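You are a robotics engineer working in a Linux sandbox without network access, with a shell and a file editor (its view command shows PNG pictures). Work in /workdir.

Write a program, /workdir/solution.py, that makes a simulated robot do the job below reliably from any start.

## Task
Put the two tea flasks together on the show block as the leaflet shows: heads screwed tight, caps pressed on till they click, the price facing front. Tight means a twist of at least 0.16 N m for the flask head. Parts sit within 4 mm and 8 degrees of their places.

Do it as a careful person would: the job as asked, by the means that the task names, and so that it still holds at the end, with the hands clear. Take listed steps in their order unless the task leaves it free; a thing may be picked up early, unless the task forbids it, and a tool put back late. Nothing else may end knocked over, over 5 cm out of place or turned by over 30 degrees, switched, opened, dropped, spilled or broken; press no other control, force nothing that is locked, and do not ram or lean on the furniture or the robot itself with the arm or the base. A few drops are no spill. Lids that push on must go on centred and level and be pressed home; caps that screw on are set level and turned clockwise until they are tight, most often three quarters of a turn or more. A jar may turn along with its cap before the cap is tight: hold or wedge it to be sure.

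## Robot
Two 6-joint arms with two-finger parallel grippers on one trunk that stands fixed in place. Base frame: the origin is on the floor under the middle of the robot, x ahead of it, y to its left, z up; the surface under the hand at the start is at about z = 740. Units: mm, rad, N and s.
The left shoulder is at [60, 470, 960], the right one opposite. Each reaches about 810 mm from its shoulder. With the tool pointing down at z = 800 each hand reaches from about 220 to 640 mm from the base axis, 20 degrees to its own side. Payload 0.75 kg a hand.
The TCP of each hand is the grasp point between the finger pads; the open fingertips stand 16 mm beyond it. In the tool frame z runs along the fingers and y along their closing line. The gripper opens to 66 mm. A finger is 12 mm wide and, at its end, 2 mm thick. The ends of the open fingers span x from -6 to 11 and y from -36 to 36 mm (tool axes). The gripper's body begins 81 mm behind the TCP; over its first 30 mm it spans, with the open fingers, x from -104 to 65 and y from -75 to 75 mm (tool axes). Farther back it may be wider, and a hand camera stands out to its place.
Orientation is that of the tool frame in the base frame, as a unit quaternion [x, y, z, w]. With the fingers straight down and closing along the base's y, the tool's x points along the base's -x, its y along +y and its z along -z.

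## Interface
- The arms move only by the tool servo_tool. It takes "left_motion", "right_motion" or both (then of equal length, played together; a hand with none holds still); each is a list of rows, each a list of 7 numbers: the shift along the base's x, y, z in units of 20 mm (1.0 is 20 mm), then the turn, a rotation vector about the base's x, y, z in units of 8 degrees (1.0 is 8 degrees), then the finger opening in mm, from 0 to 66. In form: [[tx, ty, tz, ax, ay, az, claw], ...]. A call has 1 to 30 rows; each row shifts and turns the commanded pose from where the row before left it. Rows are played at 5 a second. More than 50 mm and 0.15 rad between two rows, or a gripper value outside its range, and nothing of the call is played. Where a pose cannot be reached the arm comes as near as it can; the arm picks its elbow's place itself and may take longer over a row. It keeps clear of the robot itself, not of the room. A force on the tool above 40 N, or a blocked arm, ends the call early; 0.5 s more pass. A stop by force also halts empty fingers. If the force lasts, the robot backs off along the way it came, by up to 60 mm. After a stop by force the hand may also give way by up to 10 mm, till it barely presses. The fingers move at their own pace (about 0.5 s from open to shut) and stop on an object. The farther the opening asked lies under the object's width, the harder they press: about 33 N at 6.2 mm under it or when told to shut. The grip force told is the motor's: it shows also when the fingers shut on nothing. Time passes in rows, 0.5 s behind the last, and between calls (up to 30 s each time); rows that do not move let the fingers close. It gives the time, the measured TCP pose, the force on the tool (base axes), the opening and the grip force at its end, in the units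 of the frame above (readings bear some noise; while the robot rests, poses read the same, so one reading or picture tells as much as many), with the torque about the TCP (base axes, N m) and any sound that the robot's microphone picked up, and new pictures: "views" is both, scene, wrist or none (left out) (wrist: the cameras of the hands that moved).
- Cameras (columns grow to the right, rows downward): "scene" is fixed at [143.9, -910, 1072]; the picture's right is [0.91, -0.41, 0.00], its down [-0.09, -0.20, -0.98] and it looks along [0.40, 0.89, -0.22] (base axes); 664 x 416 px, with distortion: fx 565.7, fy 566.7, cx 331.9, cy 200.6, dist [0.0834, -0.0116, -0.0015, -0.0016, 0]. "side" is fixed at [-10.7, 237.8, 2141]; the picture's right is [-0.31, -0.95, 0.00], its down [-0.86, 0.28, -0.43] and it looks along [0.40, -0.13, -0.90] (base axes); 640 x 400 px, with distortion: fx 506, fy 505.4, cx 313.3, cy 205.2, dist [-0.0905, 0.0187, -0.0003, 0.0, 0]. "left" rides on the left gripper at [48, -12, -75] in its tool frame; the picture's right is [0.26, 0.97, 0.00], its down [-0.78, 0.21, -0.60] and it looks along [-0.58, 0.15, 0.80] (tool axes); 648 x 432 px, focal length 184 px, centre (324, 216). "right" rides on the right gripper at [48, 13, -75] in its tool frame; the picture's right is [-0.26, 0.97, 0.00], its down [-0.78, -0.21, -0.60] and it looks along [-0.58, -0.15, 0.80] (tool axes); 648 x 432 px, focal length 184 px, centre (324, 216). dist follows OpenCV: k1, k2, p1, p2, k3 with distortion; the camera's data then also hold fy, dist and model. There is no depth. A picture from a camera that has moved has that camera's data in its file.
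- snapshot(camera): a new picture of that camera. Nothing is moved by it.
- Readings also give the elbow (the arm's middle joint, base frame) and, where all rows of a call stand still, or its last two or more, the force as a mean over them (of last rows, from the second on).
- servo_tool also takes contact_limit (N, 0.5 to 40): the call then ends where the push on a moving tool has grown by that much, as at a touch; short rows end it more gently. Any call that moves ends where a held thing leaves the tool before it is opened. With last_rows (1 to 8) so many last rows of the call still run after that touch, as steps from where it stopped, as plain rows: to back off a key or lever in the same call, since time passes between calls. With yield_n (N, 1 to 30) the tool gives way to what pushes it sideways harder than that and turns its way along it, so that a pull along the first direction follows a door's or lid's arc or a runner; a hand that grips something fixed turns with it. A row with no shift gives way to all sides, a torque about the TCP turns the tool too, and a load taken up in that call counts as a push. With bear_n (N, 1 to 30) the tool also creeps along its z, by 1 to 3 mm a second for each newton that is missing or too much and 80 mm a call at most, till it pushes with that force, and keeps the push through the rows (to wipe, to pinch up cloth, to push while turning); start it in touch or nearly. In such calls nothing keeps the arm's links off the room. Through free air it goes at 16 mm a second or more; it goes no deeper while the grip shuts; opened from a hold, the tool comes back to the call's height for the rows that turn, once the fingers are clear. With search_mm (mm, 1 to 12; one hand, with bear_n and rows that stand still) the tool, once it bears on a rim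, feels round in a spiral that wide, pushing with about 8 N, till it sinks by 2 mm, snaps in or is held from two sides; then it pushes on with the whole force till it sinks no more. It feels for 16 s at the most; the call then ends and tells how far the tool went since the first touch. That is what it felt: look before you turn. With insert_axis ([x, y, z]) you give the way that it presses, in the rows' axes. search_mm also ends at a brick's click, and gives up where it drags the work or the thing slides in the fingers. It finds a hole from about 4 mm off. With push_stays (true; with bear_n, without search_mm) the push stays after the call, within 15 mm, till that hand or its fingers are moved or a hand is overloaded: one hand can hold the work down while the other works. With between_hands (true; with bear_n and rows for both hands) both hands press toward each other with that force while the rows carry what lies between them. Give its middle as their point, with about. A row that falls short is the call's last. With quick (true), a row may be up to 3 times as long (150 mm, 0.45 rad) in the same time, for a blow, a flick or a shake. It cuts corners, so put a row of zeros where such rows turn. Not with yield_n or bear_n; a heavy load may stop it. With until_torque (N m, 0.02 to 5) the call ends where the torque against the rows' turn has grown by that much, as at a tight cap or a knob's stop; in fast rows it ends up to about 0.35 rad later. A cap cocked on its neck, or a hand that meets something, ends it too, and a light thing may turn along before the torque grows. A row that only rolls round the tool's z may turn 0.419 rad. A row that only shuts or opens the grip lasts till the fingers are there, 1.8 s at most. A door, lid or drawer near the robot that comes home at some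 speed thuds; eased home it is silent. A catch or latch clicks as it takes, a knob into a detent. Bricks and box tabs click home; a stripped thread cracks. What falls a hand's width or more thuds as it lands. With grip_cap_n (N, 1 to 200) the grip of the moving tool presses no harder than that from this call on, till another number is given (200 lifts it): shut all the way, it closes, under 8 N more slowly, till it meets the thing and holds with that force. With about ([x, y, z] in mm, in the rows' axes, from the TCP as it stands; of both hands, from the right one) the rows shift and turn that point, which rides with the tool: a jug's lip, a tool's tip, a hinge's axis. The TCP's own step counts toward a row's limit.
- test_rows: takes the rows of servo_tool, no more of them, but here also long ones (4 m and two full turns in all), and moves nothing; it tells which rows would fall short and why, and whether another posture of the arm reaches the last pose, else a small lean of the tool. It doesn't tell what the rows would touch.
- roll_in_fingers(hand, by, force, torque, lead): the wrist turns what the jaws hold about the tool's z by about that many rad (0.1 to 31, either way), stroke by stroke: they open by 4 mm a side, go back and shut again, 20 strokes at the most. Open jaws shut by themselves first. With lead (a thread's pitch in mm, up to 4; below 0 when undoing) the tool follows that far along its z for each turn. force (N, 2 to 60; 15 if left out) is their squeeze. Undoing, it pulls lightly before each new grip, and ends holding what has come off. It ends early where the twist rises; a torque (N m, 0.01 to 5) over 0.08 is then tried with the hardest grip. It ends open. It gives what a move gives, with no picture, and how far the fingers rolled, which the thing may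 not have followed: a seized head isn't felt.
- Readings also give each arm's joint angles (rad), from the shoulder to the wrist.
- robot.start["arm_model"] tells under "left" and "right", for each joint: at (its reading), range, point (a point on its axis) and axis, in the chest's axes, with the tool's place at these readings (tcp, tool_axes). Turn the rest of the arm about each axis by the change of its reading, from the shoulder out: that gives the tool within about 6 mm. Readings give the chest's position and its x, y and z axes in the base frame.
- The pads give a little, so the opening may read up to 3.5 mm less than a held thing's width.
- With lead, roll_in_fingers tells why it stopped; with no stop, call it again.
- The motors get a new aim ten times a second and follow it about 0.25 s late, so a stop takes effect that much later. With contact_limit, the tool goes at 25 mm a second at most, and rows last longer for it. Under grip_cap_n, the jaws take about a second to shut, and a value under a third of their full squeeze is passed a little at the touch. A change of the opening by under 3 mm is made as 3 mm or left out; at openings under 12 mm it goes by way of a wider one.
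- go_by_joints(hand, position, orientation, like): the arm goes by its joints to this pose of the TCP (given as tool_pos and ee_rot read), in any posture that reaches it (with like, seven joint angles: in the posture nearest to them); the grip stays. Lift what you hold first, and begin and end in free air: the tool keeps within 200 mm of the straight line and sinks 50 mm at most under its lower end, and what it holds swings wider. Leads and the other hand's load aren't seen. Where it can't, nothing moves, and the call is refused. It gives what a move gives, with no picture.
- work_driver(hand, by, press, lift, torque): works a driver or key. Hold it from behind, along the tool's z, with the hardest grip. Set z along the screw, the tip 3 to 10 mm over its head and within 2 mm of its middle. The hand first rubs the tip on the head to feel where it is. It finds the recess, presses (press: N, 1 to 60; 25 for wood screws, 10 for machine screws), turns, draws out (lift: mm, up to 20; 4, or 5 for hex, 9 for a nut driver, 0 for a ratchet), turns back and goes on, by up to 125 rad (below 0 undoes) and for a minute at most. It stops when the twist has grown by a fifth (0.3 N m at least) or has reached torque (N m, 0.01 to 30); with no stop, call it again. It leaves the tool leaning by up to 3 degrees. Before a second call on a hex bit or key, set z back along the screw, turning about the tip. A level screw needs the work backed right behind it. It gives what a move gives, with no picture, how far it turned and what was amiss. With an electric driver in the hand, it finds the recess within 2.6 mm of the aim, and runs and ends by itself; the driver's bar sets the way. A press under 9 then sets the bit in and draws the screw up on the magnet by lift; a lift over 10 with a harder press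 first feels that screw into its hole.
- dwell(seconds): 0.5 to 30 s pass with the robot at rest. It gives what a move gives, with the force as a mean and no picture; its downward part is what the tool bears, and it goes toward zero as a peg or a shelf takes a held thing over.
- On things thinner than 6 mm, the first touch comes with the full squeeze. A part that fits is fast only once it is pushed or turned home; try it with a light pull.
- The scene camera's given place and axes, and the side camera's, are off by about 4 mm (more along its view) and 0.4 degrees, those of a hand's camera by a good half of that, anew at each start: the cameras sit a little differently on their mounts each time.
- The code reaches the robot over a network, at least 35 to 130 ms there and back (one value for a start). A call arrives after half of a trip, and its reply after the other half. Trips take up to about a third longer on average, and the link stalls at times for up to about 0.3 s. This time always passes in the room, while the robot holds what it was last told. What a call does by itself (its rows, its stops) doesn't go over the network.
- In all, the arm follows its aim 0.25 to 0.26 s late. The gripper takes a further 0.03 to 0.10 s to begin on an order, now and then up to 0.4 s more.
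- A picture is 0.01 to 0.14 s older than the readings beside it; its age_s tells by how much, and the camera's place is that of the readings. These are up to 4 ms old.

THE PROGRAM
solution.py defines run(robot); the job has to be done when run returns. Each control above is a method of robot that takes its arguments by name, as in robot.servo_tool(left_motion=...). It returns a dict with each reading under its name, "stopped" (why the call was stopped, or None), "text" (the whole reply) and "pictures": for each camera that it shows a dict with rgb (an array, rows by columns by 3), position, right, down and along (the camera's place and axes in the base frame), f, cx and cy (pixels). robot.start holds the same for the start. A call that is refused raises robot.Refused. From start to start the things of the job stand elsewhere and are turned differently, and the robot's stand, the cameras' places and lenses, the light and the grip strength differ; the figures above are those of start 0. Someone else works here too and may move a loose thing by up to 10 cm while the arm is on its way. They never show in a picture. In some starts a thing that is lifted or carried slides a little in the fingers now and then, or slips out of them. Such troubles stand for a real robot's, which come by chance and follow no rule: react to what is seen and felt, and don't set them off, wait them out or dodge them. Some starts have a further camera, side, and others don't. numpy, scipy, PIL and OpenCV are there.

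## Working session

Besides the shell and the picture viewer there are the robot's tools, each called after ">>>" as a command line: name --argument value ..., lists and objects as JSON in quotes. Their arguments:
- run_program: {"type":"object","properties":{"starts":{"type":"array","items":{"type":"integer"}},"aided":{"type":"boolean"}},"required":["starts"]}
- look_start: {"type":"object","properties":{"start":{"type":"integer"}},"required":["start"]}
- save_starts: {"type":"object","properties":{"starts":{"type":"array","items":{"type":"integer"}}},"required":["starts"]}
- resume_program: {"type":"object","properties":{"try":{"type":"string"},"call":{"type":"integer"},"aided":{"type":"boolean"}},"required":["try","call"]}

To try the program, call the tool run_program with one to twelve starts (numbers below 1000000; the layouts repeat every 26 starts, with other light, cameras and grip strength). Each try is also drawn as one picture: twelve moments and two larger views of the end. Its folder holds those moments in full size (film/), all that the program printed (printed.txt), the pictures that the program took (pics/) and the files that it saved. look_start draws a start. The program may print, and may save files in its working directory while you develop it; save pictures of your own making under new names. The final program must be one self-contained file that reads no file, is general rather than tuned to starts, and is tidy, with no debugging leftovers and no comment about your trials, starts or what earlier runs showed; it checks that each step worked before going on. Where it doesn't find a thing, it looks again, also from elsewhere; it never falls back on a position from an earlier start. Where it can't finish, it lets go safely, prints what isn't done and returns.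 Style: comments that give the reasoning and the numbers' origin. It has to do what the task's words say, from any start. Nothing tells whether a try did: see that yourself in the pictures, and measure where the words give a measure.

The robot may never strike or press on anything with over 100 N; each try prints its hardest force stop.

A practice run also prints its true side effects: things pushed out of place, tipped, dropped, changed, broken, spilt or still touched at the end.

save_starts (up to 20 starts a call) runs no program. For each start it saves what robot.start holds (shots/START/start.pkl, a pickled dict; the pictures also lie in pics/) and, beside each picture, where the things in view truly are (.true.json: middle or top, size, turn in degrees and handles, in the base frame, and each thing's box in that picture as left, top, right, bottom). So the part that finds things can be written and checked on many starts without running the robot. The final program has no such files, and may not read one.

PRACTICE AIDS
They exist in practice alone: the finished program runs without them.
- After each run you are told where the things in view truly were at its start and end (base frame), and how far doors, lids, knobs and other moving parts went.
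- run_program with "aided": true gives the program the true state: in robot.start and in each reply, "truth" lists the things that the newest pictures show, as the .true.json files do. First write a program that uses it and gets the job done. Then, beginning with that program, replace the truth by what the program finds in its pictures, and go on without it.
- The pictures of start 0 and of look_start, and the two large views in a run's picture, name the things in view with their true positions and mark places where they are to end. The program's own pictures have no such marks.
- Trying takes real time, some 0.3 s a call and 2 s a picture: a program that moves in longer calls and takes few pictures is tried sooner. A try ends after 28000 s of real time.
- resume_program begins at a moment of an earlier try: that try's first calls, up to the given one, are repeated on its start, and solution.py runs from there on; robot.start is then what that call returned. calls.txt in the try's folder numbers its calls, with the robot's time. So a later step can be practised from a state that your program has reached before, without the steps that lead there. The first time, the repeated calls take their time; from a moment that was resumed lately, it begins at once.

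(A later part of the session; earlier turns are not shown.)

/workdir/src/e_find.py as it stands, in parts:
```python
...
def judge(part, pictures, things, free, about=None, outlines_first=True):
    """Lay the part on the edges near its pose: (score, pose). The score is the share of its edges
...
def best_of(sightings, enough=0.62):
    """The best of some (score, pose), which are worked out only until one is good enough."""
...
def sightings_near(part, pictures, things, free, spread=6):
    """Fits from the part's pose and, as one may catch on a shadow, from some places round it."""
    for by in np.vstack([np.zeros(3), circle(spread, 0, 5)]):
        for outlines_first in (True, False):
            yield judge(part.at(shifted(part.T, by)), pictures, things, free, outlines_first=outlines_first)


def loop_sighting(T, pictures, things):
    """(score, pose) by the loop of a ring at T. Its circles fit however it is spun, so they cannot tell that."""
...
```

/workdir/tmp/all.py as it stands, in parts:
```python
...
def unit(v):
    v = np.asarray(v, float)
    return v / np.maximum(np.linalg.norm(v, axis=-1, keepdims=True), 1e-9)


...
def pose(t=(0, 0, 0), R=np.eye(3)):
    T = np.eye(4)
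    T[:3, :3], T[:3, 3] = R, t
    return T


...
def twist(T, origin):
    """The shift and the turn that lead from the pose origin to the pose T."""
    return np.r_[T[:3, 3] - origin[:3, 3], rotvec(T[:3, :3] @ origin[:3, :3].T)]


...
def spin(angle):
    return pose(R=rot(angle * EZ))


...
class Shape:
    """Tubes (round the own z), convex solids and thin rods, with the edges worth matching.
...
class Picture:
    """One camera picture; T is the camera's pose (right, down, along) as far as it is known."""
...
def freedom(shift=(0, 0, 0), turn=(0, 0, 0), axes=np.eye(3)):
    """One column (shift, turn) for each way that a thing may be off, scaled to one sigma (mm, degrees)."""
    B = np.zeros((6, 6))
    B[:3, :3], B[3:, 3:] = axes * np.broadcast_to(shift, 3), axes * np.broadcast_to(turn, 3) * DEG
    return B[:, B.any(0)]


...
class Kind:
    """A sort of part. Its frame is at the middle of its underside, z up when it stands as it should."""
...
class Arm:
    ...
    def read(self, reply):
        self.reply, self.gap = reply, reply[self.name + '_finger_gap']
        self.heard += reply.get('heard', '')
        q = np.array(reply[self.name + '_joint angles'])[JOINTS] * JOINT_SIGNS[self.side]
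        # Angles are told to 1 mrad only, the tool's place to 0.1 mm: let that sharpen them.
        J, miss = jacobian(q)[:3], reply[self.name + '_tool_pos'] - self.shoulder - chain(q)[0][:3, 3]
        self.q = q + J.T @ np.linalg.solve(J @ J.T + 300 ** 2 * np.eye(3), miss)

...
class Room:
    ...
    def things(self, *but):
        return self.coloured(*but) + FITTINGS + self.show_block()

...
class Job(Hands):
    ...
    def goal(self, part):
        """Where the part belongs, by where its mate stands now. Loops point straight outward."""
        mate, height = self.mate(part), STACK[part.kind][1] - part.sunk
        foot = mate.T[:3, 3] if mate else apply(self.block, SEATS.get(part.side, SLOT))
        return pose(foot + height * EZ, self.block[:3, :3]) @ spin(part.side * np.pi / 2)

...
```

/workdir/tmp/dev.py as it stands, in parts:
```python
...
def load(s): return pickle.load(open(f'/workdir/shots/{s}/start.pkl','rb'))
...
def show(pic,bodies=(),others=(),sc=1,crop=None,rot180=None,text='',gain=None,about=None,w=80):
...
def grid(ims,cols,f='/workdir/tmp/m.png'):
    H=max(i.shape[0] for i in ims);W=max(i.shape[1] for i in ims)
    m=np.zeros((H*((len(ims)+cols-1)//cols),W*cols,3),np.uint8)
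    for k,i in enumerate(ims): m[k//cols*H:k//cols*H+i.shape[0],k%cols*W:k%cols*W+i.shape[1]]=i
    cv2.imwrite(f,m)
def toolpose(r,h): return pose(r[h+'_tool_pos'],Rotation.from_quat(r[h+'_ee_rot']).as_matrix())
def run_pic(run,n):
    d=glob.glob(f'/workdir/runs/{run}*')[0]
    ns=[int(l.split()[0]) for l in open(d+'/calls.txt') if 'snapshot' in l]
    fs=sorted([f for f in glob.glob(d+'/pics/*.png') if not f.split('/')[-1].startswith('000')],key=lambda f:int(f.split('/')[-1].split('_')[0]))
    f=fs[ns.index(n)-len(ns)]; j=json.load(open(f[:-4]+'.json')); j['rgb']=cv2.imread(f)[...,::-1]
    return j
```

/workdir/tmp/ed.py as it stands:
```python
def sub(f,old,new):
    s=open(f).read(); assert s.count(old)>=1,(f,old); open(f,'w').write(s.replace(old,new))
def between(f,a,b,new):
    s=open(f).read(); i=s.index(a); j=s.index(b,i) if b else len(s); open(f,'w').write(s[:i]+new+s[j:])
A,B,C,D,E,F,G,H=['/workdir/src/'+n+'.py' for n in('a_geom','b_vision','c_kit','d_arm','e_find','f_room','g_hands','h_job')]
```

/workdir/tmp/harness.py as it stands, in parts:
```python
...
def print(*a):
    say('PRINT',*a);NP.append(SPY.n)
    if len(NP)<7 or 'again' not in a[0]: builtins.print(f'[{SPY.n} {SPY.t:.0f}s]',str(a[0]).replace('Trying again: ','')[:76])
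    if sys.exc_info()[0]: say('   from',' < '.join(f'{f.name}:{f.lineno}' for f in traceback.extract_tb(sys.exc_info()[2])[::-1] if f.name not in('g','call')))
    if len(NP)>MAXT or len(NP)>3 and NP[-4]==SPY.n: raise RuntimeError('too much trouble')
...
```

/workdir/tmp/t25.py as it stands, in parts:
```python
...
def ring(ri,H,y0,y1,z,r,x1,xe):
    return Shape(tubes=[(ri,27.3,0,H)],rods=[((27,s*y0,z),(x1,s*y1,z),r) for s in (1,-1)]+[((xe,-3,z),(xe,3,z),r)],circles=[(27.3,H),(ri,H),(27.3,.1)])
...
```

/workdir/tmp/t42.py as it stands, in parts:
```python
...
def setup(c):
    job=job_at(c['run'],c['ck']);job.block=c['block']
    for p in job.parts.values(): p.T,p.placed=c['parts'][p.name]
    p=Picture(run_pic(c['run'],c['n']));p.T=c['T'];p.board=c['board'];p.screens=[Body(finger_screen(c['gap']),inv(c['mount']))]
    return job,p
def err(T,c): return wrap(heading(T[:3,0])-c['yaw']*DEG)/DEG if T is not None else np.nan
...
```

```bash
cd /workdir; cat > tmp/t43.py <<'EOF'
exec(open('/workdir/tmp/t42.py').read())
for c in cases:
    if (c['run'][-2:],c['n']) not in (('56',380),('54',378),('59',810),('59',419)): continue
    job,p=setup(c);side=c['side'];ring,head,flask=(job.parts[k,side] for k in (RING,HEAD,FLASK));o=[]
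    sc,T=best_of(sightings_near(head,[p],job.things(head,ring),freedom((2,2,1),(.3,.3,0)),3),.6)
    for x in job.parts.values():
        if x.placed and x.side==side and x.kind is not BOOT: x.T=pose(np.r_[T[:2,3],x.T[2,3]],x.T[:3,:3])
    foot=pose(job.goal(ring)[:3,3]);print(c['line'])
    s1,T1=loop_sighting(foot,[p],job.things(ring))
    for a in (0,-4,4,-8,8):
        s2,T2=judge(ring.at(T1@spin(a*DEG)),[p],job.things(ring),freedom(.7,(0,0,4)),T1[:3,3],False);print(a,round(s2,3),round(err(T2,c),1),end=' | ')
    print()
    ims.append(show(p,[ring.at(T1)],job.things(ring),sc=3,about=ring.middle,w=60));ims.append(show(p,[ring.at(foot@spin(c['yaw']*DEG))],job.things(ring),sc=3,about=ring.middle,w=60))
grid(ims,4)
EOF
python3 tmp/t43.py
```

```text
[378 690s]  loop True 0.48/4 e-t [-0.7  2.3  0. ] tilt 0/0 yaw -164/-167 z876
0 0.455 -4.1 | -4 0.467 -4.7 | 4 0.438 -3.3 | -8 0.477 -5.6 | 8 0.428 6.1 | 
[380 695s]  loop True 0.51/4 e-t [-0.7  0.8  0. ] tilt 0/0 yaw 78/68 z876
0 0.569 8.3 | -4 0.59 7.8 | 4 0.573 8.8 | -8 0.598 -4.6 | 8 0.604 9.2 | 
[419 743s]  loop False 0.00/1 e-t [ 0.4 -1.5  0. ] tilt 0/0 yaw -95/-95 z876
0 0.519 2.9 | -4 0.539 0.2 | 4 0.491 5.8 | -8 0.497 -2.9 | 8 0.53 12.3 | 
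[810 1401s]  loop True 0.37/5 e-t [ 0.7 -1.   0. ] tilt 0/0 yaw 80/76 z876
0 0.498 1.8 | -4 0.501 0.7 | 4 0.499 3.6 | -8 0.497 -5.8 | 8 0.483 7.4 | 
```

View /workdir/tmp/m.png

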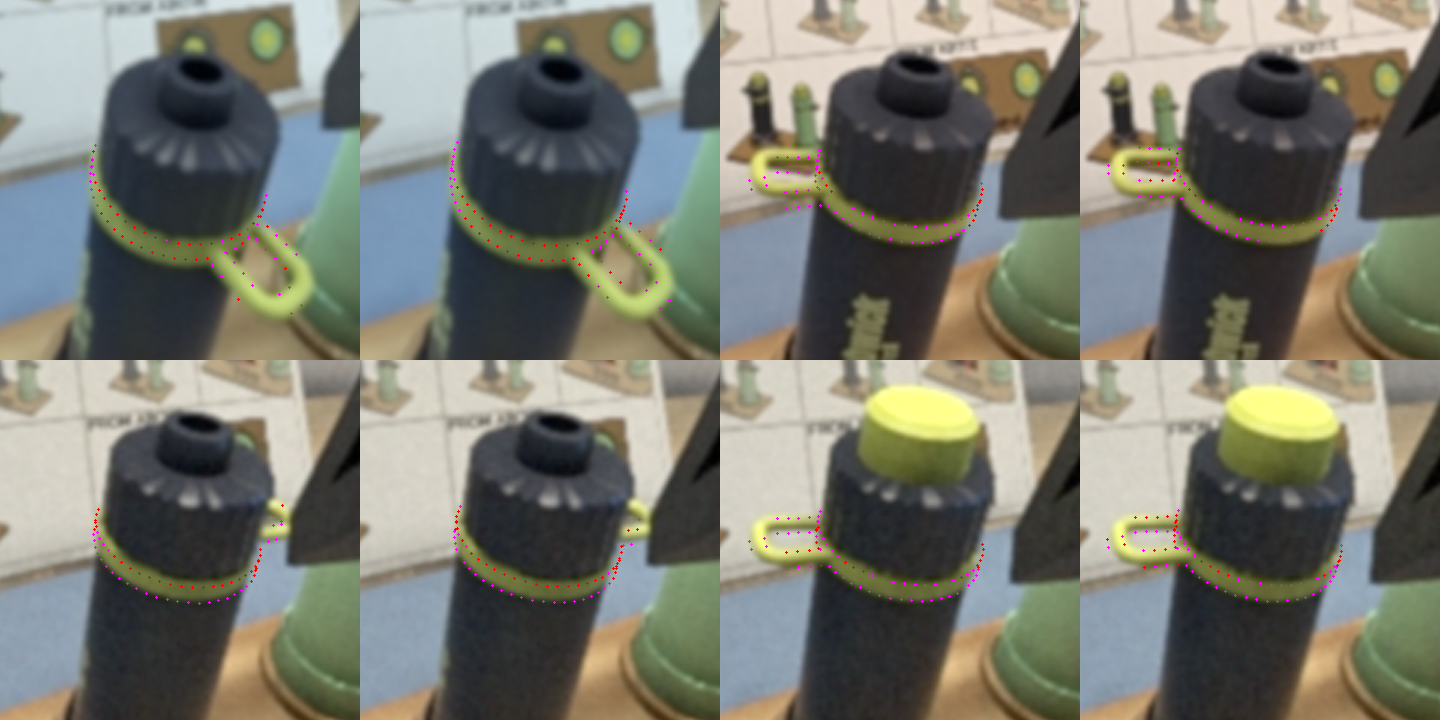

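```bash
cd /workdir; cat > tmp/e2.py <<'EOF'
exec(open('/workdir/tmp/ed.py').read())
between(C,"LOOP = Kind(","STRAINER = Kind(",'''YELLOW_ENDS = (-1, -1, 2)           # everything else is bluer than the ring, while shade on it is not
LOOP = Kind('loop', Shape(rods=[((27, 8.3 * s, 3.1), (41, 8.9 * s, 3.1), 2.4) for s in (1, -1)]
                          + [((46.7, -4, 3.1), (46.7, 4, 3.1), 2.4)], step=YELLOW_ENDS), 22, 4, 0, round_=False)
RING = Kind('carry ring', Shape(tubes=[(21.2, 27.3, 0, 6)], rods=LOOP.shape.rods, step=YELLOW_ENDS,
                                circles=[(27.3, 6), (21.2, 6), (27.3, 0.1)]), 54.6, 4, 12, round_=False)
''')
EOF
python3 tmp/e2.py; python3 tmp/t42.py > tmp/o.txt; tail -1 tmp/o.txt; awk '{print $1,$2,$3,$0}' tmp/o.txt | grep -o '\] [0-9.]* rel.*' | awk '{printf "%s ", $2}'; echo; grep -E '^(56 380|54 378|59 810|59 419|57 519)' tmp/o.txt; cat tmp/t20.py; cat tmp/sv.py
```

```text
[3.01 1.51 1.3  1.32 1.54] [6.68 6.56 3.78 4.08 6.41] [35 28 28 28 28]
0.49 0.00 0.27 0.31 0.43 0.53 0.31 0.54 0.52 0.51 0.52 0.51 0.34 0.45 0.47 0.47 0.44 0.52 0.48 0.00 0.23 0.27 0.48 0.49 0.33 0.43 0.47 0.48 0.44 0.50 0.00 0.28 0.35 0.43 0.47 0.50 0.52 0.42 0.54 0.47 0.56 0.44 0.57 0.33 0.31 0.42 0.25 0.37 0.47 0.47 0.48 0.48 0.48 0.46 0.48 0.51 0.31 0.36 0.29 0.37 0.00 0.58 0.00 0.25 0.36 0.58 0.51 0.00 0.45 0.29 0.27 0.45 0.53 0.46 0.33 0.35 0.35 0.45 0.47 0.43 0.58 0.49 0.42 0.49 0.51 0.49 0.47 0.49 0.41 0.49 0.46 0.46 0.51 0.38 0.43 0.53 0.00 0.43 0.40 0.41 0.39 0.53 0.34 0.49 0.49 0.44 0.45 0.51 0.48 
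54 378 1 head 0.74 [ 1.57 -2.82] 0.23 rel 52 d 190 [nan nan nan nan nan]
56 380 1 head 0.71 [-1.44  1.11] 0.42 rel -71 d 193 [3.6 2.5 3.1 3.  2.4]
57 519 1 head 0.78 [ 4.04 -0.8 ] 0.37 rel -32 d 241 [nan 1.8 3.2 3.2 2. ]
59 419 1 head 0.75 [-1.31  0.54] 0.33 rel 125 d 192 [nan nan nan nan nan]
59 810 1 head 0.67 [-2.84  2.47] 0.49 rel -64 d 191 [ 5.9 -2.4 -1.1 -0.3 -2. ]
exec(open('/workdir/tmp/sv.py').read())
np.set_printoptions(precision=1,suppress=True,linewidth=200)
for s in [int(a) for a in sys.argv[1:]] or STARTS:
    pics,th,K=survey(s); t0=time.time()
    fit=[LEAFLET]+[Body(Shape(solids=[box((-200,175),(-700,700),(0,880))]),pose(-K))]+FITTINGS+SHOW_BLOCK
    for p in pics:
        p.other_arm=p.other; p.board=board_colour(p,fit)
        for _ in range(1):
            f=Fit([p],[BOARD]+SHOW_BLOCK,fit[:5],p.eye,freedom(2,0.7),((6,True),(3,False))); p.T=inv(f.move)@p.T
    parts=[];line=[]
    for kind in (FLASK,HEAD,BOOT,RING,CAP,SIGN,STRAINER):
        for side in ((0,) if kind is SIGN else (1,-1)):
            col={RING:'yellow',CAP:'yellow',STRAINER:'steel',SIGN:'red'}.get(kind) or ('black' if side>0 else 'green')
            part=Part(kind,side,col)
            sc,part.T=search(part,[p for p in pics if p.side!=-side],fit[:2]+parts,fit[2:],GRID[...,1]*side>-30)
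            if part.T is None: line.append(f'{part.name} NONE');continue
            parts.append(part)
            c=apply(part.T,kind.height/2*EZ+(10.5*EX if kind is RING else 0))
            _,_,tc,t=[x for x in th if x[0] is kind and x[1]==side][0]
            tilt=angle_between(part.T[:3,2],EZ)/DEG
            bad=np.linalg.norm((c-tc)[:2])>3 or abs(tilt-t['tilt'])>4 or abs(c[2]-tc[2])>3
            if bad or sc<.55: line.append(f"{kind.name.split()[-1][:2]}{side} {sc*100:.0f}"+(f" !{c-tc} t{tilt:.0f}/{t['tilt']}" if bad else '')+(f' h{heading(part.T[:3,2])/DEG:.0f}' if tilt>45 else ''))
    print(s,f'{time.time()-t0:.0f}s',' '.join(line),flush=True)
exec(open('/workdir/tmp/dev.py').read())
NAMES={'flask boot':BOOT,'tea flask':FLASK,'carry ring':RING,'tea strainer':STRAINER,'flask head':HEAD,'spout cap':CAP,'price sign':SIGN}
SURVEYS=sorted(glob.glob('/workdir/runs/019_*/survey.pkl')+glob.glob('/workdir/runs/020_*/survey.pkl'),key=lambda f:int(f.split('start')[1].split('/')[0]))
def survey(s):
    d=pickle.load(open([f for f in SURVEYS if f'start{s}/' in f][0],'rb')); pics=[]
    for v in d['views']:
        p=Picture.__new__(Picture); p.rgb=v['rgb'].astype(np.float32); p.log=np.log(p.rgb+12); p.T=v['T']; p.f=v['f']; p.centre=v['centre']; p.dist=None; p.size=np.array(p.rgb.shape[1::-1])
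        side=v['side']; seat=pose((47.7,-12.7*side,-75.45),Rotation.from_euler('ZYX',[90-14.85*side,0,-36.65],degrees=True).as_matrix())
        mount=seat@moved(np.eye(4),v['x'][12:18])
        p.screens=[Body(finger_screen(v['gap']),inv(mount))]; p.side=side
        p.other=[Body(sh,T) for sh,T in zip([LINK,LINK,PALM,gripper(66)],v['other'])]
        p.other_arm=p.other; pics.append(p)
    th=[]
    for t in d['truth']:
        k=NAMES.get(t['name'])
        if k:
            c=np.array(t['centre'])-d['KIT']; th.append((k,0 if k is SIGN else int(np.sign(c[1])),c,t))
    return pics,th,d['KIT']
STARTS=[int(f.split('start')[1].split('/')[0]) for f in SURVEYS]
if __name__=='__main__' and sys.argv[0].endswith('sv.py'):
    pics,th,_=survey(int(sys.argv[1]))
    grid([show(p,gain=1) for p in pics[4*int(sys.argv[2]):][:4]],2)
```

```bash
cd /workdir; cat > tmp/t44.py <<'EOF'
exec(open('/workdir/tmp/t42.py').read())
steps=[np.zeros(3),unit((0,-1,1)),2*unit((0,-1,1)),3*unit((0,-1,1)),2*unit((-1,-1,2)),3*unit((-.5,-1,1.5))];out=[];scs=[]
for c in cases:
    job,p=setup(c);side=c['side'];ring,head,flask=(job.parts[k,side] for k in (RING,HEAD,FLASK));o=[];q=[]
    top=head if head.placed else flask
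    sc,T=best_of(sightings_near(top,[p],job.things(top,ring),freedom((2,2,1),(.3,.3,0)),3),.6)
    for x in job.parts.values():
        if x.placed and x.side==side and x.kind is not BOOT: x.T=pose(np.r_[T[:2,3],x.T[2,3]],x.T[:3,:3])
    foot=pose(job.goal(ring)[:3,3])
    for st in steps:
        LOOP.shape.step=RING.shape.step=st
        s1,T1=loop_sighting(foot,[p],job.things(ring));q.append(s1 or np.nan)
        o.append(err(judge(ring.at(T1),[p],job.things(ring),freedom(.7,(0,0,4)),T1[:3,3],False)[1],c) if s1>.35 else np.nan)
    out.append(o);scs.append(q)
out=np.array(out);print(np.sqrt(np.nanmean(out**2,0)),np.nanmax(np.abs(out),0),np.isnan(out).sum(0),np.nanmedian(scs,0),np.nanpercentile(scs,5,0))
EOF
python3 tmp/t44.py
```

```text
[1.2  1.18 1.52 1.67 1.6  1.68] [8.27 3.37 3.74 5.67 3.78 5.87] [ 9 29 11  8 12  8] [0.51 0.44 0.5  0.51 0.5  0.51] [0.41 0.28 0.37 0.39 0.35 0.39]
```

```bash
cd /workdir; cp src_bak_028/c_kit.py src/c_kit.py; time python3 tmp/t36.py 52 55 57 58 59 62
```

```text
52 left 0.4/0 1.3/1 1.6/1 2.1/1 2.5/2 3.0/2 3.4/3 3.8/3 4.3/4 4.8/4 I5.2/4 4.3/4 4.8/4 4.8/4 I4.9/4 4.4/4 4.9/4 4.8/4 I5.0/4 4.4/4 5.0/4 5.2/4 I5.1/4 4.3/4 4.6/4 I4.9/4
52 right -0.5/0 0.9/1 1.4/1 1.6/2 1.9/2 2.2/3 2.6/3 3.2/4 3.5/4 4.2/4 I3.4/4 4.0/4 5.2/4 5.2/4 I3.7/4 3.8/4 4.6/4 5.2/4 4.4/4 4.5/4 4.8/4 I3.5/4 3.4/4 5.4/4 I4.5/4 3.9/4 4.9/4 I4.1/4
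55 left 1.4/0 1.4/1 1.7/1 2.4/2 3.1/2 3.5/2 4.0/3 4.4/3 5.0/4 5.1/4 I5.3/4 5.2/4 5.4/4 5.5/4 I5.4/4 5.6/4 4.9/4 4.9/4 I5.7/4 5.0/4 3.3/4 3.3/4 I5.5/4 4.5/4 3.8/4 I6.3/4
55 right -0.1/0 0.6/1 1.1/1 1.5/1 1.8/2 2.4/2 2.8/3 3.2/3 3.9/4 4.2/4 I3.3/4 4.3/4 4.7/4 4.7/4 I4.1/4 4.1/4 4.6/4 4.5/4 4.5/4 4.6/4 4.5/4 I3.5/4
57 left -0.2/0 1.1/1 1.9/1 2.4/2 2.9/2 3.3/3 3.9/3 4.6/3 4.7/4 5.3/4 I4.2/4 2.8/4 4.9/4 3.1/4 3.0/4 2.2/4 1.9/4 I4.6/4 2.7/4 1.5/4 2.0/4 I4.8/4 3.4/4 1.4/4 1.4/4 1.2/4 1.6/4 2.1/4 3.9/4 I5.3/4 3.7/4 5.1/4 5.2/4 4.4/4 3.4/4 4.1/4 5.4/4 5.7/4 I5.0/4
57 left -0.2/4 0.4/4 4.1/4 4.2/4 5.1/4 4.9/4 5.2/4 4.9/4 5.2/4 4.2/4 I5.5/4
58 left 0.4/0 0.7/1 1.3/1 1.8/2 2.4/2 2.9/2 3.4/3 3.9/3 4.5/4 4.8/4 I5.3/4 4.7/4 4.6/4 4.5/4 I5.2/4 4.7/4 4.6/4 4.7/4 I5.2/4 5.1/4 5.0/4 4.4/4 I4.9/4 5.0/4 4.9/4 4.9/4 I5.5/4
58 right 0.4/0 1.5/1 1.9/1 2.5/2 3.2/2 3.5/2 3.9/3 4.7/3 4.9/4 5.4/4 I3.5/4 4.5/4 4.9/4 4.7/4 4.8/4 5.0/4 I3.3/4 4.7/4 5.0/4 5.0/4 5.0/4 5.0/4 4.9/4 I3.2/4 4.8/4 4.9/4 4.9/4 5.0/4 5.2/4 5.4/4 5.1/4 I3.3/4 4.9/4 5.2/4 5.0/4 5.0/4 5.1/4 5.2/4 5.0/4 I3.2/4
59 left 1.4/0 1.2/1 1.7/1 2.1/2 2.7/2 2.9/2 3.6/3 4.5/3 4.5/4 3.9/4 I4.8/4 4.9/4 5.7/4 6.0/4 I4.7/4 4.6/4 5.6/4 5.1/4 I4.3/4 4.7/4 4.9/4 4.3/4 I4.7/4 4.6/4 4.7/4 4.2/4 I4.6/4 4.8/4 4.9/4 I4.8/4
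59 right -0.3/0 0.5/1 1.0/1 1.4/2 1.9/2 2.2/2 2.8/3 3.1/3 3.8/4 4.4/4 I3.5/4 4.0/4 4.8/4 4.8/4 I4.3/4 3.7/4 4.2/4 4.2/4 4.4/4 4.4/4 4.3/4 I4.1/4 4.1/4 4.8/4 I4.1/4
62 left 0.2/0 1.8/1 2.3/1 3.0/1 3.4/2 4.1/2 4.5/3 4.9/3 5.6/4 6.0/4 I3.8/4
62 left 4.8/4 5.8/4 5.8/4 I3.6/4 4.9/4 3.7/4 5.5/4 I4.0/4 5.3/4 6.0/4 6.1/4 I4.0/4 5.2/4 3.7/4 I4.5/4 5.1/4 5.7/4 I4.0/4
real	0m34.442s
user	0m30.430s
sys	0m0.765s
```

```bash
cd /workdir; cat tmp/sg.py; for s in 52 54; do awk '/== price sign/{f=1} f' runs/028_start$s/dev.txt | cut -c1-170 | head -42; done
```

```text
import pickle,sys,glob,re,numpy as np
for run in sys.argv[1:]:
    d=glob.glob(f'/workdir/runs/{run}*')[0];log=pickle.load(open(d+'/log.pkl','rb'));L=open(d+'/dev.txt').read().split('\n')
    n0=[int(m[1]) for l in L if (m:=re.match(r"\[(\d+) .*== price sign  \['",l))]
    if not n0: continue
    o=[];last=None
    for n,w,k,x in log:
        T={t['name']:t for t in x.get('truth') or []}
        if n>n0[0] and w=='snapshot' and 'price sign' in T and 'show block' in T:
            s,b=T['price sign'],T['show block'];c=np.subtract(s['centre'],b['centre'])
            v=f"{c[0]:.1f},{c[1]:.1f},z{s['foot_top_z'][0]:.0f},t{s['tilt']},y{s['yaw']-b['yaw']:.0f}"
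            if v!=last:o.append(f'{n}:'+v)
            last=v
    print(run,*o[1:])
[705 1193s] == price sign  [] pics 183
[708 1202s]  block 0.80 [-0.9  1.2  0. ] 0.11980179629950508 [(array([ -0.5,   0. , 760. ]), -90.0)]
[708 1202s]  inspect left [-95.3  96.2 129. ] 0.66
[708 1202s]  plan left price sign to [-45.1   1.1 760. ] cost 1.9 tilt 45 world tilt 45 az 0 [-11.4   9.1  12.5  10.5   8.8 -17.3]
[710 1208s]  rest price sign True 0.90/1 e-t [ 2.1  2.2 -1.7] tilt 1/0 yaw -0/-90 z748
[712 1210s]  rest price sign True 0.83/1 e-t [ 1.8  2.2 -1. ] tilt 1/0 yaw 0/-90 z748
[714 1213s]  rest price sign True 0.77/1 e-t [ 2.1  2.1 -0.8] tilt 1/0 yaw 1/-90 z748
[718 1218s]  held  0.75/1 gap 57.5 pad [ 1.3  0.4 36.4] e-t [ 0.7  1.4 -1.3] tilt 1/2 yaw 1/-90 z778
[718 1218s] == price sign  ['left'] pics 188
[720 1221s]  held  0.74/1 gap 57.5 pad [ 1.4  0.4 36.3] e-t [-1.   1.2 -0.4] tilt 1/2 yaw 1/-91 z796
[722 1223s]  held  0.75/1 gap 57.5 pad [ 1.6  0.5 36.3] e-t [-0.8  1.3 -0.5] tilt 1/1 yaw -0/-92 z777
[726 1230s]   settle 4 [ 0.6 -1.   2.8] [-0.6  0.2  0. ]
[727 1230s]  held  0.74/1 gap 57.5 pad [ 1.7  0.4 36.2] e-t [-0.6  1.8 -0.4] tilt 1/2 yaw -0/-92 z775
[731 1235s]   settle 4 [-0.6 -1.   1.9] [-0.5  0.9  0.2]
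[732 1235s]  held  0.75/1 gap 57.5 pad [ 1.6  0.5 36.3] e-t [-0.5  2.1 -0.5] tilt 1/1 yaw 0/-91 z776
[736 1240s]   settle 4 [-0.5 -0.8  2.1] [-0.4  0.5 -0.2]
[738 1242s]  held  0.74/1 gap 57.5 pad [ 1.6  0.5 36.2] e-t [ 0.1  1.9 -0.8] tilt 1/5 yaw 1/-91 z768
[741 1247s]  held  0.72/1 gap 57.5 pad [ 1.4  0.5 36.3] e-t [-0.3  2.2 -1.3] tilt 3/8 yaw 2/-91 z767
[743 1249s]  held  0.70/1 gap 57.5 pad [ 1.3  0.6 36.3] e-t [ 0.5  1.9 -0.8] tilt 3/12 yaw 2/-90 z764
[746 1254s]  held  0.70/1 gap 57.5 pad [ 1.4  0.7 36.2] e-t [-0.7  2.6 -1.8] tilt 3/13 yaw 2/-90 z765
[749 1259s]  held  0.70/1 gap 57.5 pad [ 2.   0.5 35.9] e-t [-3.1  4.9 -2.7] tilt 3/10 yaw 3/-90 z764
[752 1264s]  seated price sign True 0.69/1 (array([-1.4,  0.2,  0. ]), np.float64(1.2)) si(4,-6 z760 y-90 t2)
[752 1264s] == review
[754 1268s]  block 0.70 [-0.  -0.4  0. ] -0.19773464513206973 [(array([  4.5,  -6. , 760. ]), -90.0)]
[754 1268s]  inspect left [-103.3   82.6  135.2] 0.76
[754 1268s]  rest left flask True 0.69/0 e-t [-4.8  6.6  0. ] tilt 0/0 z764
[754 1268s]  loop True 0.58/4 e-t [-4.7  6.1  0. ] tilt 0/0 yaw 89/91 z876
[754 1268s]  rest left cap True 0.67/1 e-t [-5.6  6.2 -1. ] tilt 0/0 z909
[754 1268s]  rest price sign True 0.63/1 e-t [-6.2  6.9  0. ] tilt 0/2 yaw 1/-90 z760
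[757 1276s]  block 0.81 [ 2.4 -4.1  0. ] 0.5734034502135263 [(array([  4.5,  -6. , 760. ]), -90.0)]
[757 1276s]  inspect right [-108.5  -84.3  133.7] 0.78
[757 1276s]  rest right flask True 0.70/0 e-t [-6.2  6.5  0. ] tilt 0/0 z764
[757 1276s]  loop False 0.34/4 e-t [ 4.8 14.4  0. ] tilt 0/0 yaw -17/-96 z876
[757 1276s]  rest right cap True 0.75/4 e-t [-2.7  2.4 -1. ] tilt 0/0 z909
[757 1276s]  rest price sign True 0.51/1 e-t [-4.7  6.5  0. ] tilt 0/2 yaw -5/-90 z760
[758 1280s] == right carry ring placed [] pics 200
[758 1280s]  stance (array([40. , 38.2, 60. ]), array([ 5.7,  8.7,  8.7,  4.2,  8.7, -9.2]))
[760 1285s]  rest right head True 0.38/12 e-t [-9.5  3.3 -0.2] tilt 0/0 z884
[761 1287s]   settle 1 [-0.8 -1.7  0.7] [0.6 0.2 0. ]
[765 1295s]  stroke 36 press 0 -> 36 sunk 4.5 F 24 bo(5,-7 z760 y-84 t0) fl(5,-7 z764 y9 t0) st(5,-8 z852 y-143 t0) ri(-2,-16 z876 y-132 t0) he(5,-7 z884 y-52 t0) ca(5,-7
[766 1295s]  rest right head True 0.74/1 e-t [-5.5  0.9 -0.2] tilt 0/0 z884
[770 1302s]  stroke 36 press 0 -> 37 sunk 4.5 F 23 bo(5,-7 z760 y-91 t0) fl(5,-8 z764 y-27 t0) st(5,-8 z852 y-180 t0) ri(-6,-11 z876 y-167 t0) he(5,-8 z884 y-89 t0) ca(5,
[691 1201s] == price sign  [] pics 184
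[694 1210s]  block 0.78 [0.4 0.7 0. ] 0.2446719915741856 [(array([  0.5,   0. , 760. ]), -90.0)]
[694 1210s]  inspect left [-94.1  96.  191.7] 0.70
[694 1210s]  plan left price sign to [-43.8   0.5 760. ] cost 1.6 tilt 45 world tilt 45 az -0 [-11.3   9.   12.6  10.    8.6 -17.5]
[696 1215s]  rest price sign True 0.87/1 e-t [ 1.4  1.6 -1.4] tilt 1/0 yaw -0/-90 z748
[698 1217s]  rest price sign True 0.77/1 e-t [ 1.5  2.1 -0.7] tilt 1/0 yaw 0/-90 z748
[699 1218s]   settle 1 [ 0.5 -0.6  2.3] [-0.2 -1.   0.6]
[701 1220s]  rest price sign True 0.74/1 e-t [ 1.9  2.1 -0.8] tilt 1/0 yaw 1/-90 z748
[705 1226s]  held  0.69/1 gap 57.5 pad [ 1.8  0.4 34.3] e-t [ 0.8  1.3 -1.1] tilt 3/0 yaw 0/-90 z773
[705 1226s] == price sign  ['left'] pics 189
[707 1228s]  held  0.69/1 gap 57.5 pad [ 1.9  0.5 34.3] e-t [-1.1  0.3 -1. ] tilt 1/3 yaw 1/-91 z795
[709 1230s]  held  0.71/1 gap 57.5 pad [ 2.1  0.5 34.2] e-t [-1.7  0.  -0.5] tilt 0/3 yaw 0/-91 z779
[713 1238s]   settle 4 [ 1.8 -1.2  3.7] [-0.8 -0.5  0.5]
[714 1238s]  held  0.69/1 gap 57.5 pad [ 2.   0.5 34.2] e-t [-1.1  0.4 -0.3] tilt 1/3 yaw -0/-92 z774
[718 1243s]   settle 4 [1.6 1.  4. ] [-0.4 -0.6  1. ]
[719 1243s]  held  0.69/1 gap 57.5 pad [ 2.1  0.5 34.2] e-t [-0.8  0.1 -0.8] tilt 1/3 yaw -1/-92 z774
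[723 1250s]   settle 4 [ 0.9 -0.3  1.1] [-0.6 -0.   0.6]
[725 1252s]  held  0.72/1 gap 57.5 pad [ 2.2  0.5 34.1] e-t [-1.3 -0.1 -0.1] tilt 2/3 yaw 0/-92 z769
[728 1257s]  held  0.70/1 gap 57.5 pad [ 2.1  0.6 34. ] e-t [-0.3 -0.1 -1. ] tilt 1/6 yaw 1/-91 z769
[731 1262s]  held  0.66/6 gap 57.5 pad [ 1.6  0.8 33.9] e-t [-0.3  0.8 -1. ] tilt 4/13 yaw 1/-90 z767
[733 1264s]  held  0.67/1 gap 57.5 pad [ 0.9  0.8 33.9] e-t [-0.4  2.  -1.8] tilt 6/17 yaw 0/-90 z766
[736 1269s]  held  0.65/6 gap 57.5 pad [-0.   1.  33.8] e-t [ 0.3  3.5 -1.5] tilt 9/19 yaw 1/-90 z766
[739 1274s]  held  0.62/6 gap 57.5 pad [-0.5  0.7 33.8] e-t [ 0.3  4.9 -2.4] tilt 9/24 yaw 1/-90 z766
[742 1278s]  seated price sign True 0.73/2 (array([-0.5, -0.5, -0.1]), np.float64(2.4)) si(2,-6 z760 y-89 t0)
[742 1278s] == review
[744 1282s]  block 0.73 [-0.1 -1.6 -0. ] 0.3645912084266744 [(array([  2.5,  -5. , 760. ]), -89.0)]
[744 1282s]  inspect left [-103.7   82.1  130.9] 0.74
[744 1282s]  rest left flask True 0.67/0 e-t [-2.6  5.1  0. ] tilt 0/0 z764
[744 1282s]  loop True 0.56/3 e-t [-3.2  4.6  0. ] tilt 0/0 yaw 88/89 z876
[744 1282s]  rest left cap True 0.74/1 e-t [-3.9  5.8 -1. ] tilt 0/0 z909
[744 1282s]  rest price sign True 0.71/1 e-t [-2.9  5.7  0. ] tilt 0/0 yaw 1/-89 z760
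[747 1290s]  block 0.68 [ 0.7 -6.5  0. ] 1.0635632023442565 [(array([  2.5,  -5. , 760. ]), -89.0)]
[747 1290s]  inspect right [-109.2  -81.3  133.6] 0.77
[747 1290s]  rest right flask True 0.71/0 e-t [-3.3  3.   0. ] tilt 0/0 z764
[747 1290s]  loop True 0.42/4 e-t [-3.3  2.6  0. ] tilt 0/0 yaw -84/-85 z876
[747 1290s]  rest right cap True 0.69/4 e-t [-1.4 -0.8 -1. ] tilt 0/0 z909
[747 1290s]  rest price sign True 0.52/1 e-t [-2.2  4.6  0. ] tilt 0/0 yaw -1/-89 z760
[748 1294s] PRINT Done: both flasks and the price sign stand on the show block.
[748 1294s] DONE bo(2,-4 z760 y-61 t0) fl(2,-4 z764 y68 t0) st(2,-5 z852 y-73 t0) ri(3,7 z876 y89 t0) he(2,-4 z884 y92 t0) ca(2,-4 z909 y-117 t0) | bo(3,-4 z760 y139 t0) 
[748 1294s] CPU 83.0656409
```

```bash
cd /workdir; cat > tmp/t45.py <<'EOF'
exec(open('/workdir/tmp/dev.py').read())
ims=[]
for n in (719,725,731,739):
    p=Picture(run_pic('028_start54',n));ims.append(show(p,sc=2,crop=(170,90,480,330),text=n))
grid(ims,2)
log=pickle.load(open('/workdir/runs/028_start54/log.pkl','rb'))
for n,w,k,x in log:
    if n in (719,725,731,739,742): print(n,[t for t in x['truth'] if t['name']=='price sign'],x['left_tool_pos'],x['left_contact_force'])
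EOF
python3 tmp/t45.py
```

```text
Traceback (most recent call last):
  File "/workdir/tmp/t45.py", line 8, in <module>
    if n in (719,725,731,739,742): print(n,[t for t in x['truth'] if t['name']=='price sign'],x['left_tool_pos'],x['left_contact_force'])
                                                                                              ~^^^^^^^^^^^^^^^^^
KeyError: 'left_tool_pos'
```

View /workdir/tmp/m.png

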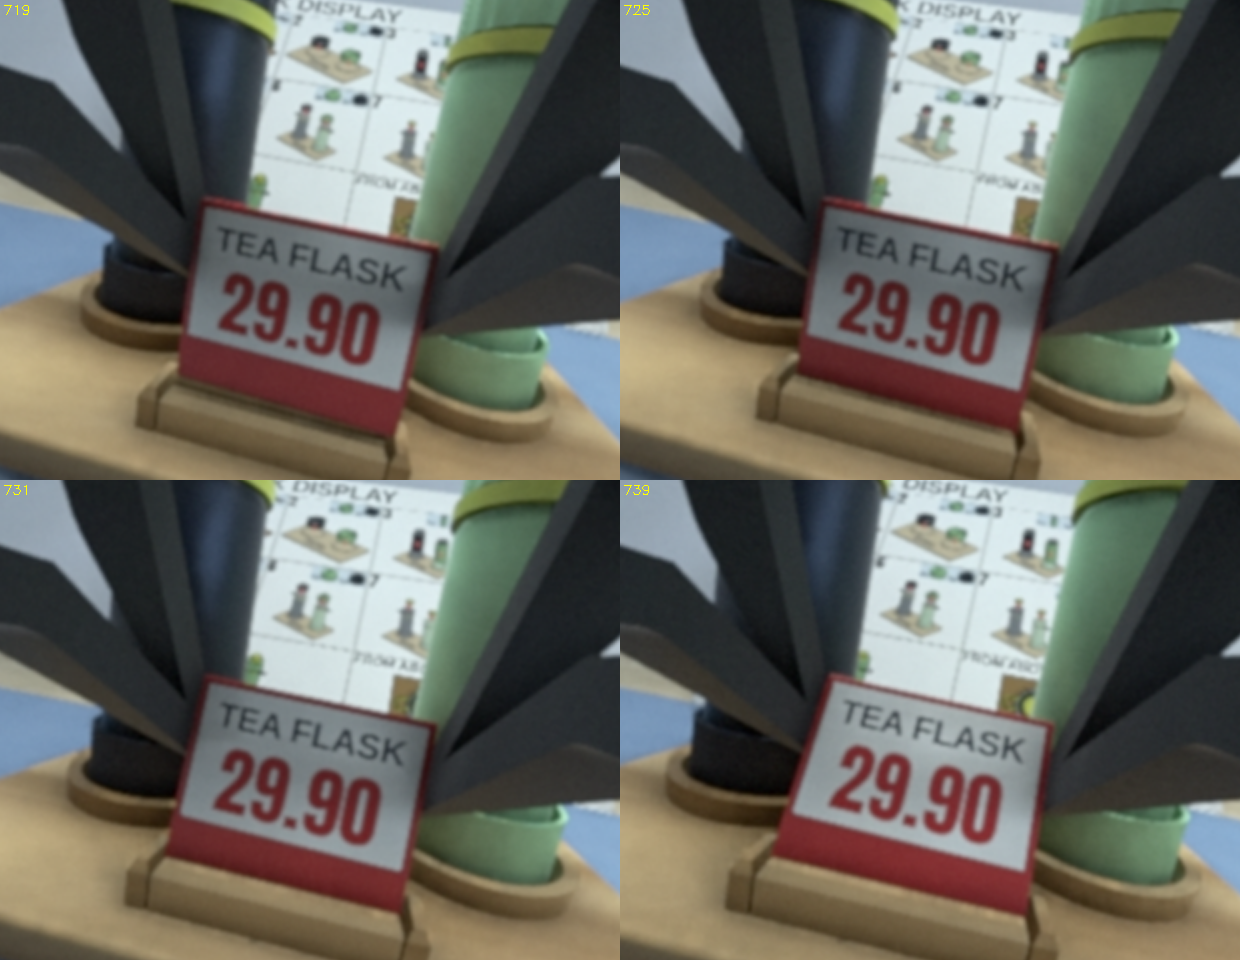

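```bash
cd /workdir; cat > tmp/t45.py <<'EOF'
exec(open('/workdir/tmp/dev.py').read())
for run,a,b,h in (('028_start54',706,741,'left'),('028_start52',719,750,'left')):
  log=pickle.load(open(f'/workdir/runs/{run}/log.pkl','rb'));p0=None
  for n,w,k,x in log:
    if a<=n<=b:
        if w=='snapshot': t=[t for t in x['truth'] if t['name']=='price sign'][0];print('      ',t['centre'],t['foot_top_z'],t['tilt'],t['yaw'],[(t['centre'],t['yaw']) for t in x['truth'] if t['name']=='show block']);continue
        T=toolpose(x,h);p0=T if p0 is None else p0
        print(n,len(k[h+'_motion']),np.round(twist(T,p0)*[1,1,1,57,57,57],1),np.round(np.sum(k[h+'_motion'],0)[:6]*[20,20,20,8,8,8],1),x[h+'_contact_force'])
EOF
python3 tmp/t45.py
```

```text
706 7 [0. 0. 0. 0. 0. 0.] [107.1   3.7   1.7   1.4   3.4   0. ] [-15.5, 21.9, 2.3]
       [531.0, -2.0, 820.0] [795.0, 844.0] 3 -91.0 [([576.0, 0.0, 760.0], -90.0)]
708 7 [  3.6   1.4 -16.3  -0.5   0.1  -0.7] [  0.9   3.2 -22.2  -0.2  -0.1  -1. ] [3.6, -7.2, 3.6]
       [535.0, 0.0, 803.0] [779.0, 827.0] 3 -91.0 [([576.0, 0.0, 760.0], -90.0)]
710 3 [  0.4   6.2 -23.1   0.9   1.2  -0.6] [-3.5  4.2 -3.5  1.5  1.4  0.2] [6.4, -11.0, 4.1]
711 14 [  0.8   2.4 -19.8  -0.1   0.5  -1.3] [-0.5 -7.3  4.1 -1.4 -1.4 -0.9] [-8.4, 12.2, 4.1]
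712 3 [  0.8   0.5 -20.7  -0.4   0.4  -1.5] [-0.  -0.7  0.  -0.2  0.  -0.1] [-2.1, 2.4, 3.1]
713 3 [  0.3   2.6 -21.4  -0.1   0.5  -1. ] [-0.   3.  -0.2  0.6  0.   0.6] [-6.3, 9.3, 2.2]
       [531.0, 1.0, 798.0] [774.0, 822.0] 3 -92.0 [([576.0, 0.0, 760.0], -90.0)]
715 3 [  0.4   1.5 -20.9  -0.2   0.5  -1.3] [ 0.6 -2.7  0.8 -0.6 -0.3 -0.5] [-6.5, 7.5, 3.2]
716 3 [  0.4   1.4 -20.9  -0.3   0.5  -1.1] [ 0.  0.  0.  0. -0. -0.] [-6.5, 9.1, 2.8]
717 3 [  0.3   1.8 -21.6  -0.2   0.5  -1.1] [-0.4  3.1 -0.6  0.7  0.2  0.6] [0.9, -3.6, 0.0]
718 3 [  0.5   0.7 -21.7  -0.3   0.4  -1.5] [ 0.6 -2.9  0.8 -0.7 -0.3 -0.5] [1.5, -3.3, 1.7]
       [531.0, -1.0, 798.0] [774.0, 822.0] 3 -92.0 [([576.0, 0.0, 760.0], -90.0)]
720 13 [  1.5   0.2 -16.4  -0.5  -0.2  -1.3] [-0.6  0.   0.2  0.3 -0.   0.1] [-4.0, 7.1, 3.1]
721 3 [  0.9   4.  -18.    0.4  -0.1  -0.6] [-0.4  3.4 -0.6  0.7  0.2  0.6] [-9.2, 14.3, 3.7]
722 3 [  0.9   2.7 -18.5   0.1  -0.3  -0.8] [ 0.6 -2.6  0.7 -0.6 -0.3 -0.5] [-4.8, 7.8, 3.7]
723 3 [  1.1   2.1 -18.6   0.1  -0.3  -0.9] [ 0.5  0.2  0.5 -0.  -0.2  0.1] [-6.8, 8.6, 2.9]
724 8 [  1.3   1.3 -26.1   0.1  -0.6  -1.4] [ -1.   -0.  -15.2   0.7   0.4  -0.6] [-0.7, 0.7, 6.2]
       [533.0, 0.0, 793.0] [769.0, 818.0] 3 -92.0 [([576.0, 0.0, 760.0], -90.0)]
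726 4 [  4.1   0.2 -26.7   0.2  -0.9  -1.7] [ 3.7 -4.9  8.1 -0.9 -1.1 -0.4] [-15.7, 22.2, 4.8]
727 14 [  3.7   0.3 -26.9   0.2  -1.   -1.8] [-0.8 -0.9 20.  -0.9 -0.7 -0.1] [16.3, -21.9, -4.7]
       [534.0, -1.0, 793.0] [769.0, 817.0] 6 -91.0 [([576.0, 0.0, 760.0], -90.0)]
729 4 [  4.8  -0.6 -27.1   0.5  -1.3  -2.2] [  1.4  -1.7 -19.7   1.    0.3  -0.4] [-11.8, 19.5, 5.1]
730 14 [  6.7   0.6 -29.    0.4  -1.1  -1.8] [ 0.9  0.7 20.1 -0.9 -0.7  0.1] [17.3, -23.9, -6.8]
       [537.0, -1.0, 791.0] [767.0, 816.0] 13 -90.0 [([576.0, 0.0, 760.0], -90.0)]
732 5 [  8.7  -2.4 -30.8   0.3  -1.4  -2.3] [  0.9  -1.7 -25.    1.    0.5  -0.4] [-3.2, 4.3, 4.7]
       [539.0, -4.0, 790.0] [766.0, 814.0] 17 -90.0 [([577.0, -2.0, 760.0], -89.0)]
734 4 [ 10.6  -4.6 -30.9   0.4  -1.6  -2.8] [ 2.  -3.2  0.1 -0.1 -0.3 -0.4] [-16.2, 23.9, 5.9]
735 14 [ 10.4  -3.7 -31.5  -0.   -1.6  -2.7] [ 2.3  1.6 20.3 -0.9 -0.7  0.2] [11.9, -15.9, -4.7]
       [540.0, -5.0, 789.0] [766.0, 813.0] 19 -90.0 [([578.0, -5.0, 760.0], -89.0)]
737 4 [ 12.2  -5.3 -31.8   0.2  -1.9  -3.4] [  0.5  -2.1 -20.5   0.7   0.4  -0.5] [-16.7, 24.3, 5.9]
738 14 [ 13.2  -4.7 -32.   -0.3  -2.   -3.1] [ 1.5  0.8 20.4 -0.9 -0.7  0.1] [15.6, -20.6, -5.5]
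       [543.0, -6.0, 789.0] [766.0, 812.0] 24 -90.0 [([578.0, -5.0, 760.0], -89.0)]
740 1 [ 12.6  -4.9 -32.6  -0.2  -1.9  -3.2] [0. 0. 0. 0. 0. 0.] [13.9, -20.9, -4.9]
741 10 [-3.7 -2.9  6.1  0.6 -1.7 -3.6] [-17.5   4.3  43.2   0.4   0.1  -0. ] [13.0, -18.0, -6.1]
719 7 [0. 0. 0. 0. 0. 0.] [100.1   4.6   0.7   2.3   1.   -0.2] [-13.8, 20.6, 1.5]
       [529.0, 1.0, 820.0] [796.0, 844.0] 2 -91.0 [([575.0, 0.0, 760.0], -90.0)]
721 7 [  2.4  -1.2 -19.2  -0.6  -0.7  -1.2] [  0.7   0.4 -24.5   0.1  -0.3  -1.5] [0.3, -1.5, 3.9]
       [532.0, 0.0, 801.0] [777.0, 826.0] 1 -92.0 [([575.0, 0.0, 760.0], -90.0)]
723 3 [  3.2  -0.1 -20.3  -1.   -0.9  -0.7] [ 0.2  1.2  0.1 -0.3 -0.   0.7] [-3.2, 7.6, 3.6]
724 12 [  2.5  -2.5 -14.9  -0.9  -0.6  -1.1] [-2.7 -4.3  1.6  0.1  0.2 -0.6] [3.7, -5.0, 3.9]
725 3 [  1.8  -0.5 -19.4  -0.3  -0.4  -0.8] [-0.1  1.8 -0.2  0.4  0.1  0.3] [-1.2, 4.0, 2.6]
726 3 [  1.3  -0.7 -21.3  -0.2  -0.4  -0.6] [ 0.7 -1.7  0.8 -0.7 -0.3 -0.1] [-12.9, 20.7, 3.1]
       [530.0, 0.0, 799.0] [775.0, 823.0] 2 -92.0 [([575.0, 0.0, 760.0], -90.0)]
728 3 [  2.1  -0.8 -20.3  -0.6  -0.7  -0.4] [ 0.9  1.   1.1 -0.1 -0.4  0.5] [-5.4, 7.8, 3.3]
729 3 [  2.1  -0.7 -20.4  -0.6  -0.7  -0.3] [-0.2  0.1 -0.2 -0.1  0.1  0.1] [0.6, -1.5, 2.1]
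730 3 [  2.1  -0.4 -20.5  -0.4  -0.7  -0.3] [-0. -0. -0. -0.  0.  0.] [-11.6, 18.2, 3.3]
731 3 [  2.1  -0.5 -20.4  -0.4  -0.7  -0.2] [-0.1  0.1 -0.1  0.   0.1  0. ] [-8.4, 13.6, 3.7]
       [531.0, 0.0, 800.0] [776.0, 824.0] 1 -91.0 [([575.0, 0.0, 760.0], -90.0)]
733 3 [  2.1  -0.6 -20.5  -0.4  -0.7  -0.2] [ 0.2 -0.3  0.2  0.2 -0.1 -0.3] [-9.9, 14.7, 3.4]
734 3 [  2.1  -0.7 -20.5  -0.4  -0.7  -0.2] [ 0.  0.  0. -0. -0.  0.] [-7.7, 13.1, 3.9]
735 3 [  2.1  -0.7 -20.6  -0.4  -0.7  -0.2] [-0.1  0.3 -0.1  0.   0.   0.1] [-3.0, 5.0, 2.2]
736 3 [  2.2  -0.8 -20.6  -0.4  -0.7  -0.2] [ 0. -0.  0. -0. -0. -0.] [-9.2, 13.6, 3.0]
737 7 [  3.6  -1.9 -28.5  -0.2  -1.3  -0.4] [  2.1  -1.8 -12.2   0.   -0.5  -0.1] [-13.0, 17.1, 7.2]
       [532.0, -1.0, 792.0] [768.0, 816.0] 5 -91.0 [([575.0, 0.0, 760.0], -90.0)]
739 3 [  4.8  -2.3 -31.3  -0.2  -1.5  -0.1] [ 1.8 -0.5  0.4  0.2 -0.5  0.1] [-14.0, 21.0, 5.0]
740 14 [  5.5  -3.1 -29.8   0.1  -1.7  -0.6] [-0.  -4.5 28.8 -1.8 -1.2 -0.2] [8.3, -10.7, -7.3]
       [534.0, -2.0, 791.0] [767.0, 815.0] 8 -91.0 [([575.0, 0.0, 760.0], -90.0)]
742 5 [  7.6  -3.5 -32.5   0.2  -2.4  -0.6] [  0.    1.8 -33.6   2.1   0.7  -0.2] [-12.5, 18.1, 8.0]
       [535.0, -2.0, 788.0] [764.0, 813.0] 12 -90.0 [([575.0, -1.0, 760.0], -90.0)]
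744 4 [  8.3  -4.2 -32.3   0.3  -3.   -0.6] [ 1.9 -0.5  0.   0.  -0.7  0.1] [-9.0, 11.3, 7.4]
745 14 [  9.7  -5.  -32.4   0.2  -2.9  -0.5] [ 2.  -2.9 29.1 -1.8 -1.2  0. ] [7.4, -11.4, -6.9]
       [537.0, -3.0, 789.0] [765.0, 813.0] 13 -90.0 [([577.0, -2.0, 760.0], -90.0)]
747 4 [ 11.   -6.3 -32.6   0.2  -3.8  -0.5] [  0.5   1.8 -29.    1.9   0.6   0.1] [-6.6, 8.2, 6.6]
748 14 [ 11.6  -7.2 -33.    0.1  -3.6  -0.4] [ 1.8 -3.3 29.2 -1.8 -1.2 -0. ] [16.5, -24.2, -7.6]
       [540.0, -6.0, 788.0] [764.0, 812.0] 10 -90.0 [([580.0, -6.0, 760.0], -90.0)]
750 1 [ 10.6  -6.8 -33.7   0.1  -3.4  -0.7] [0. 0. 0. 0. 0. 0.] [15.5, -23.0, -8.0]
```

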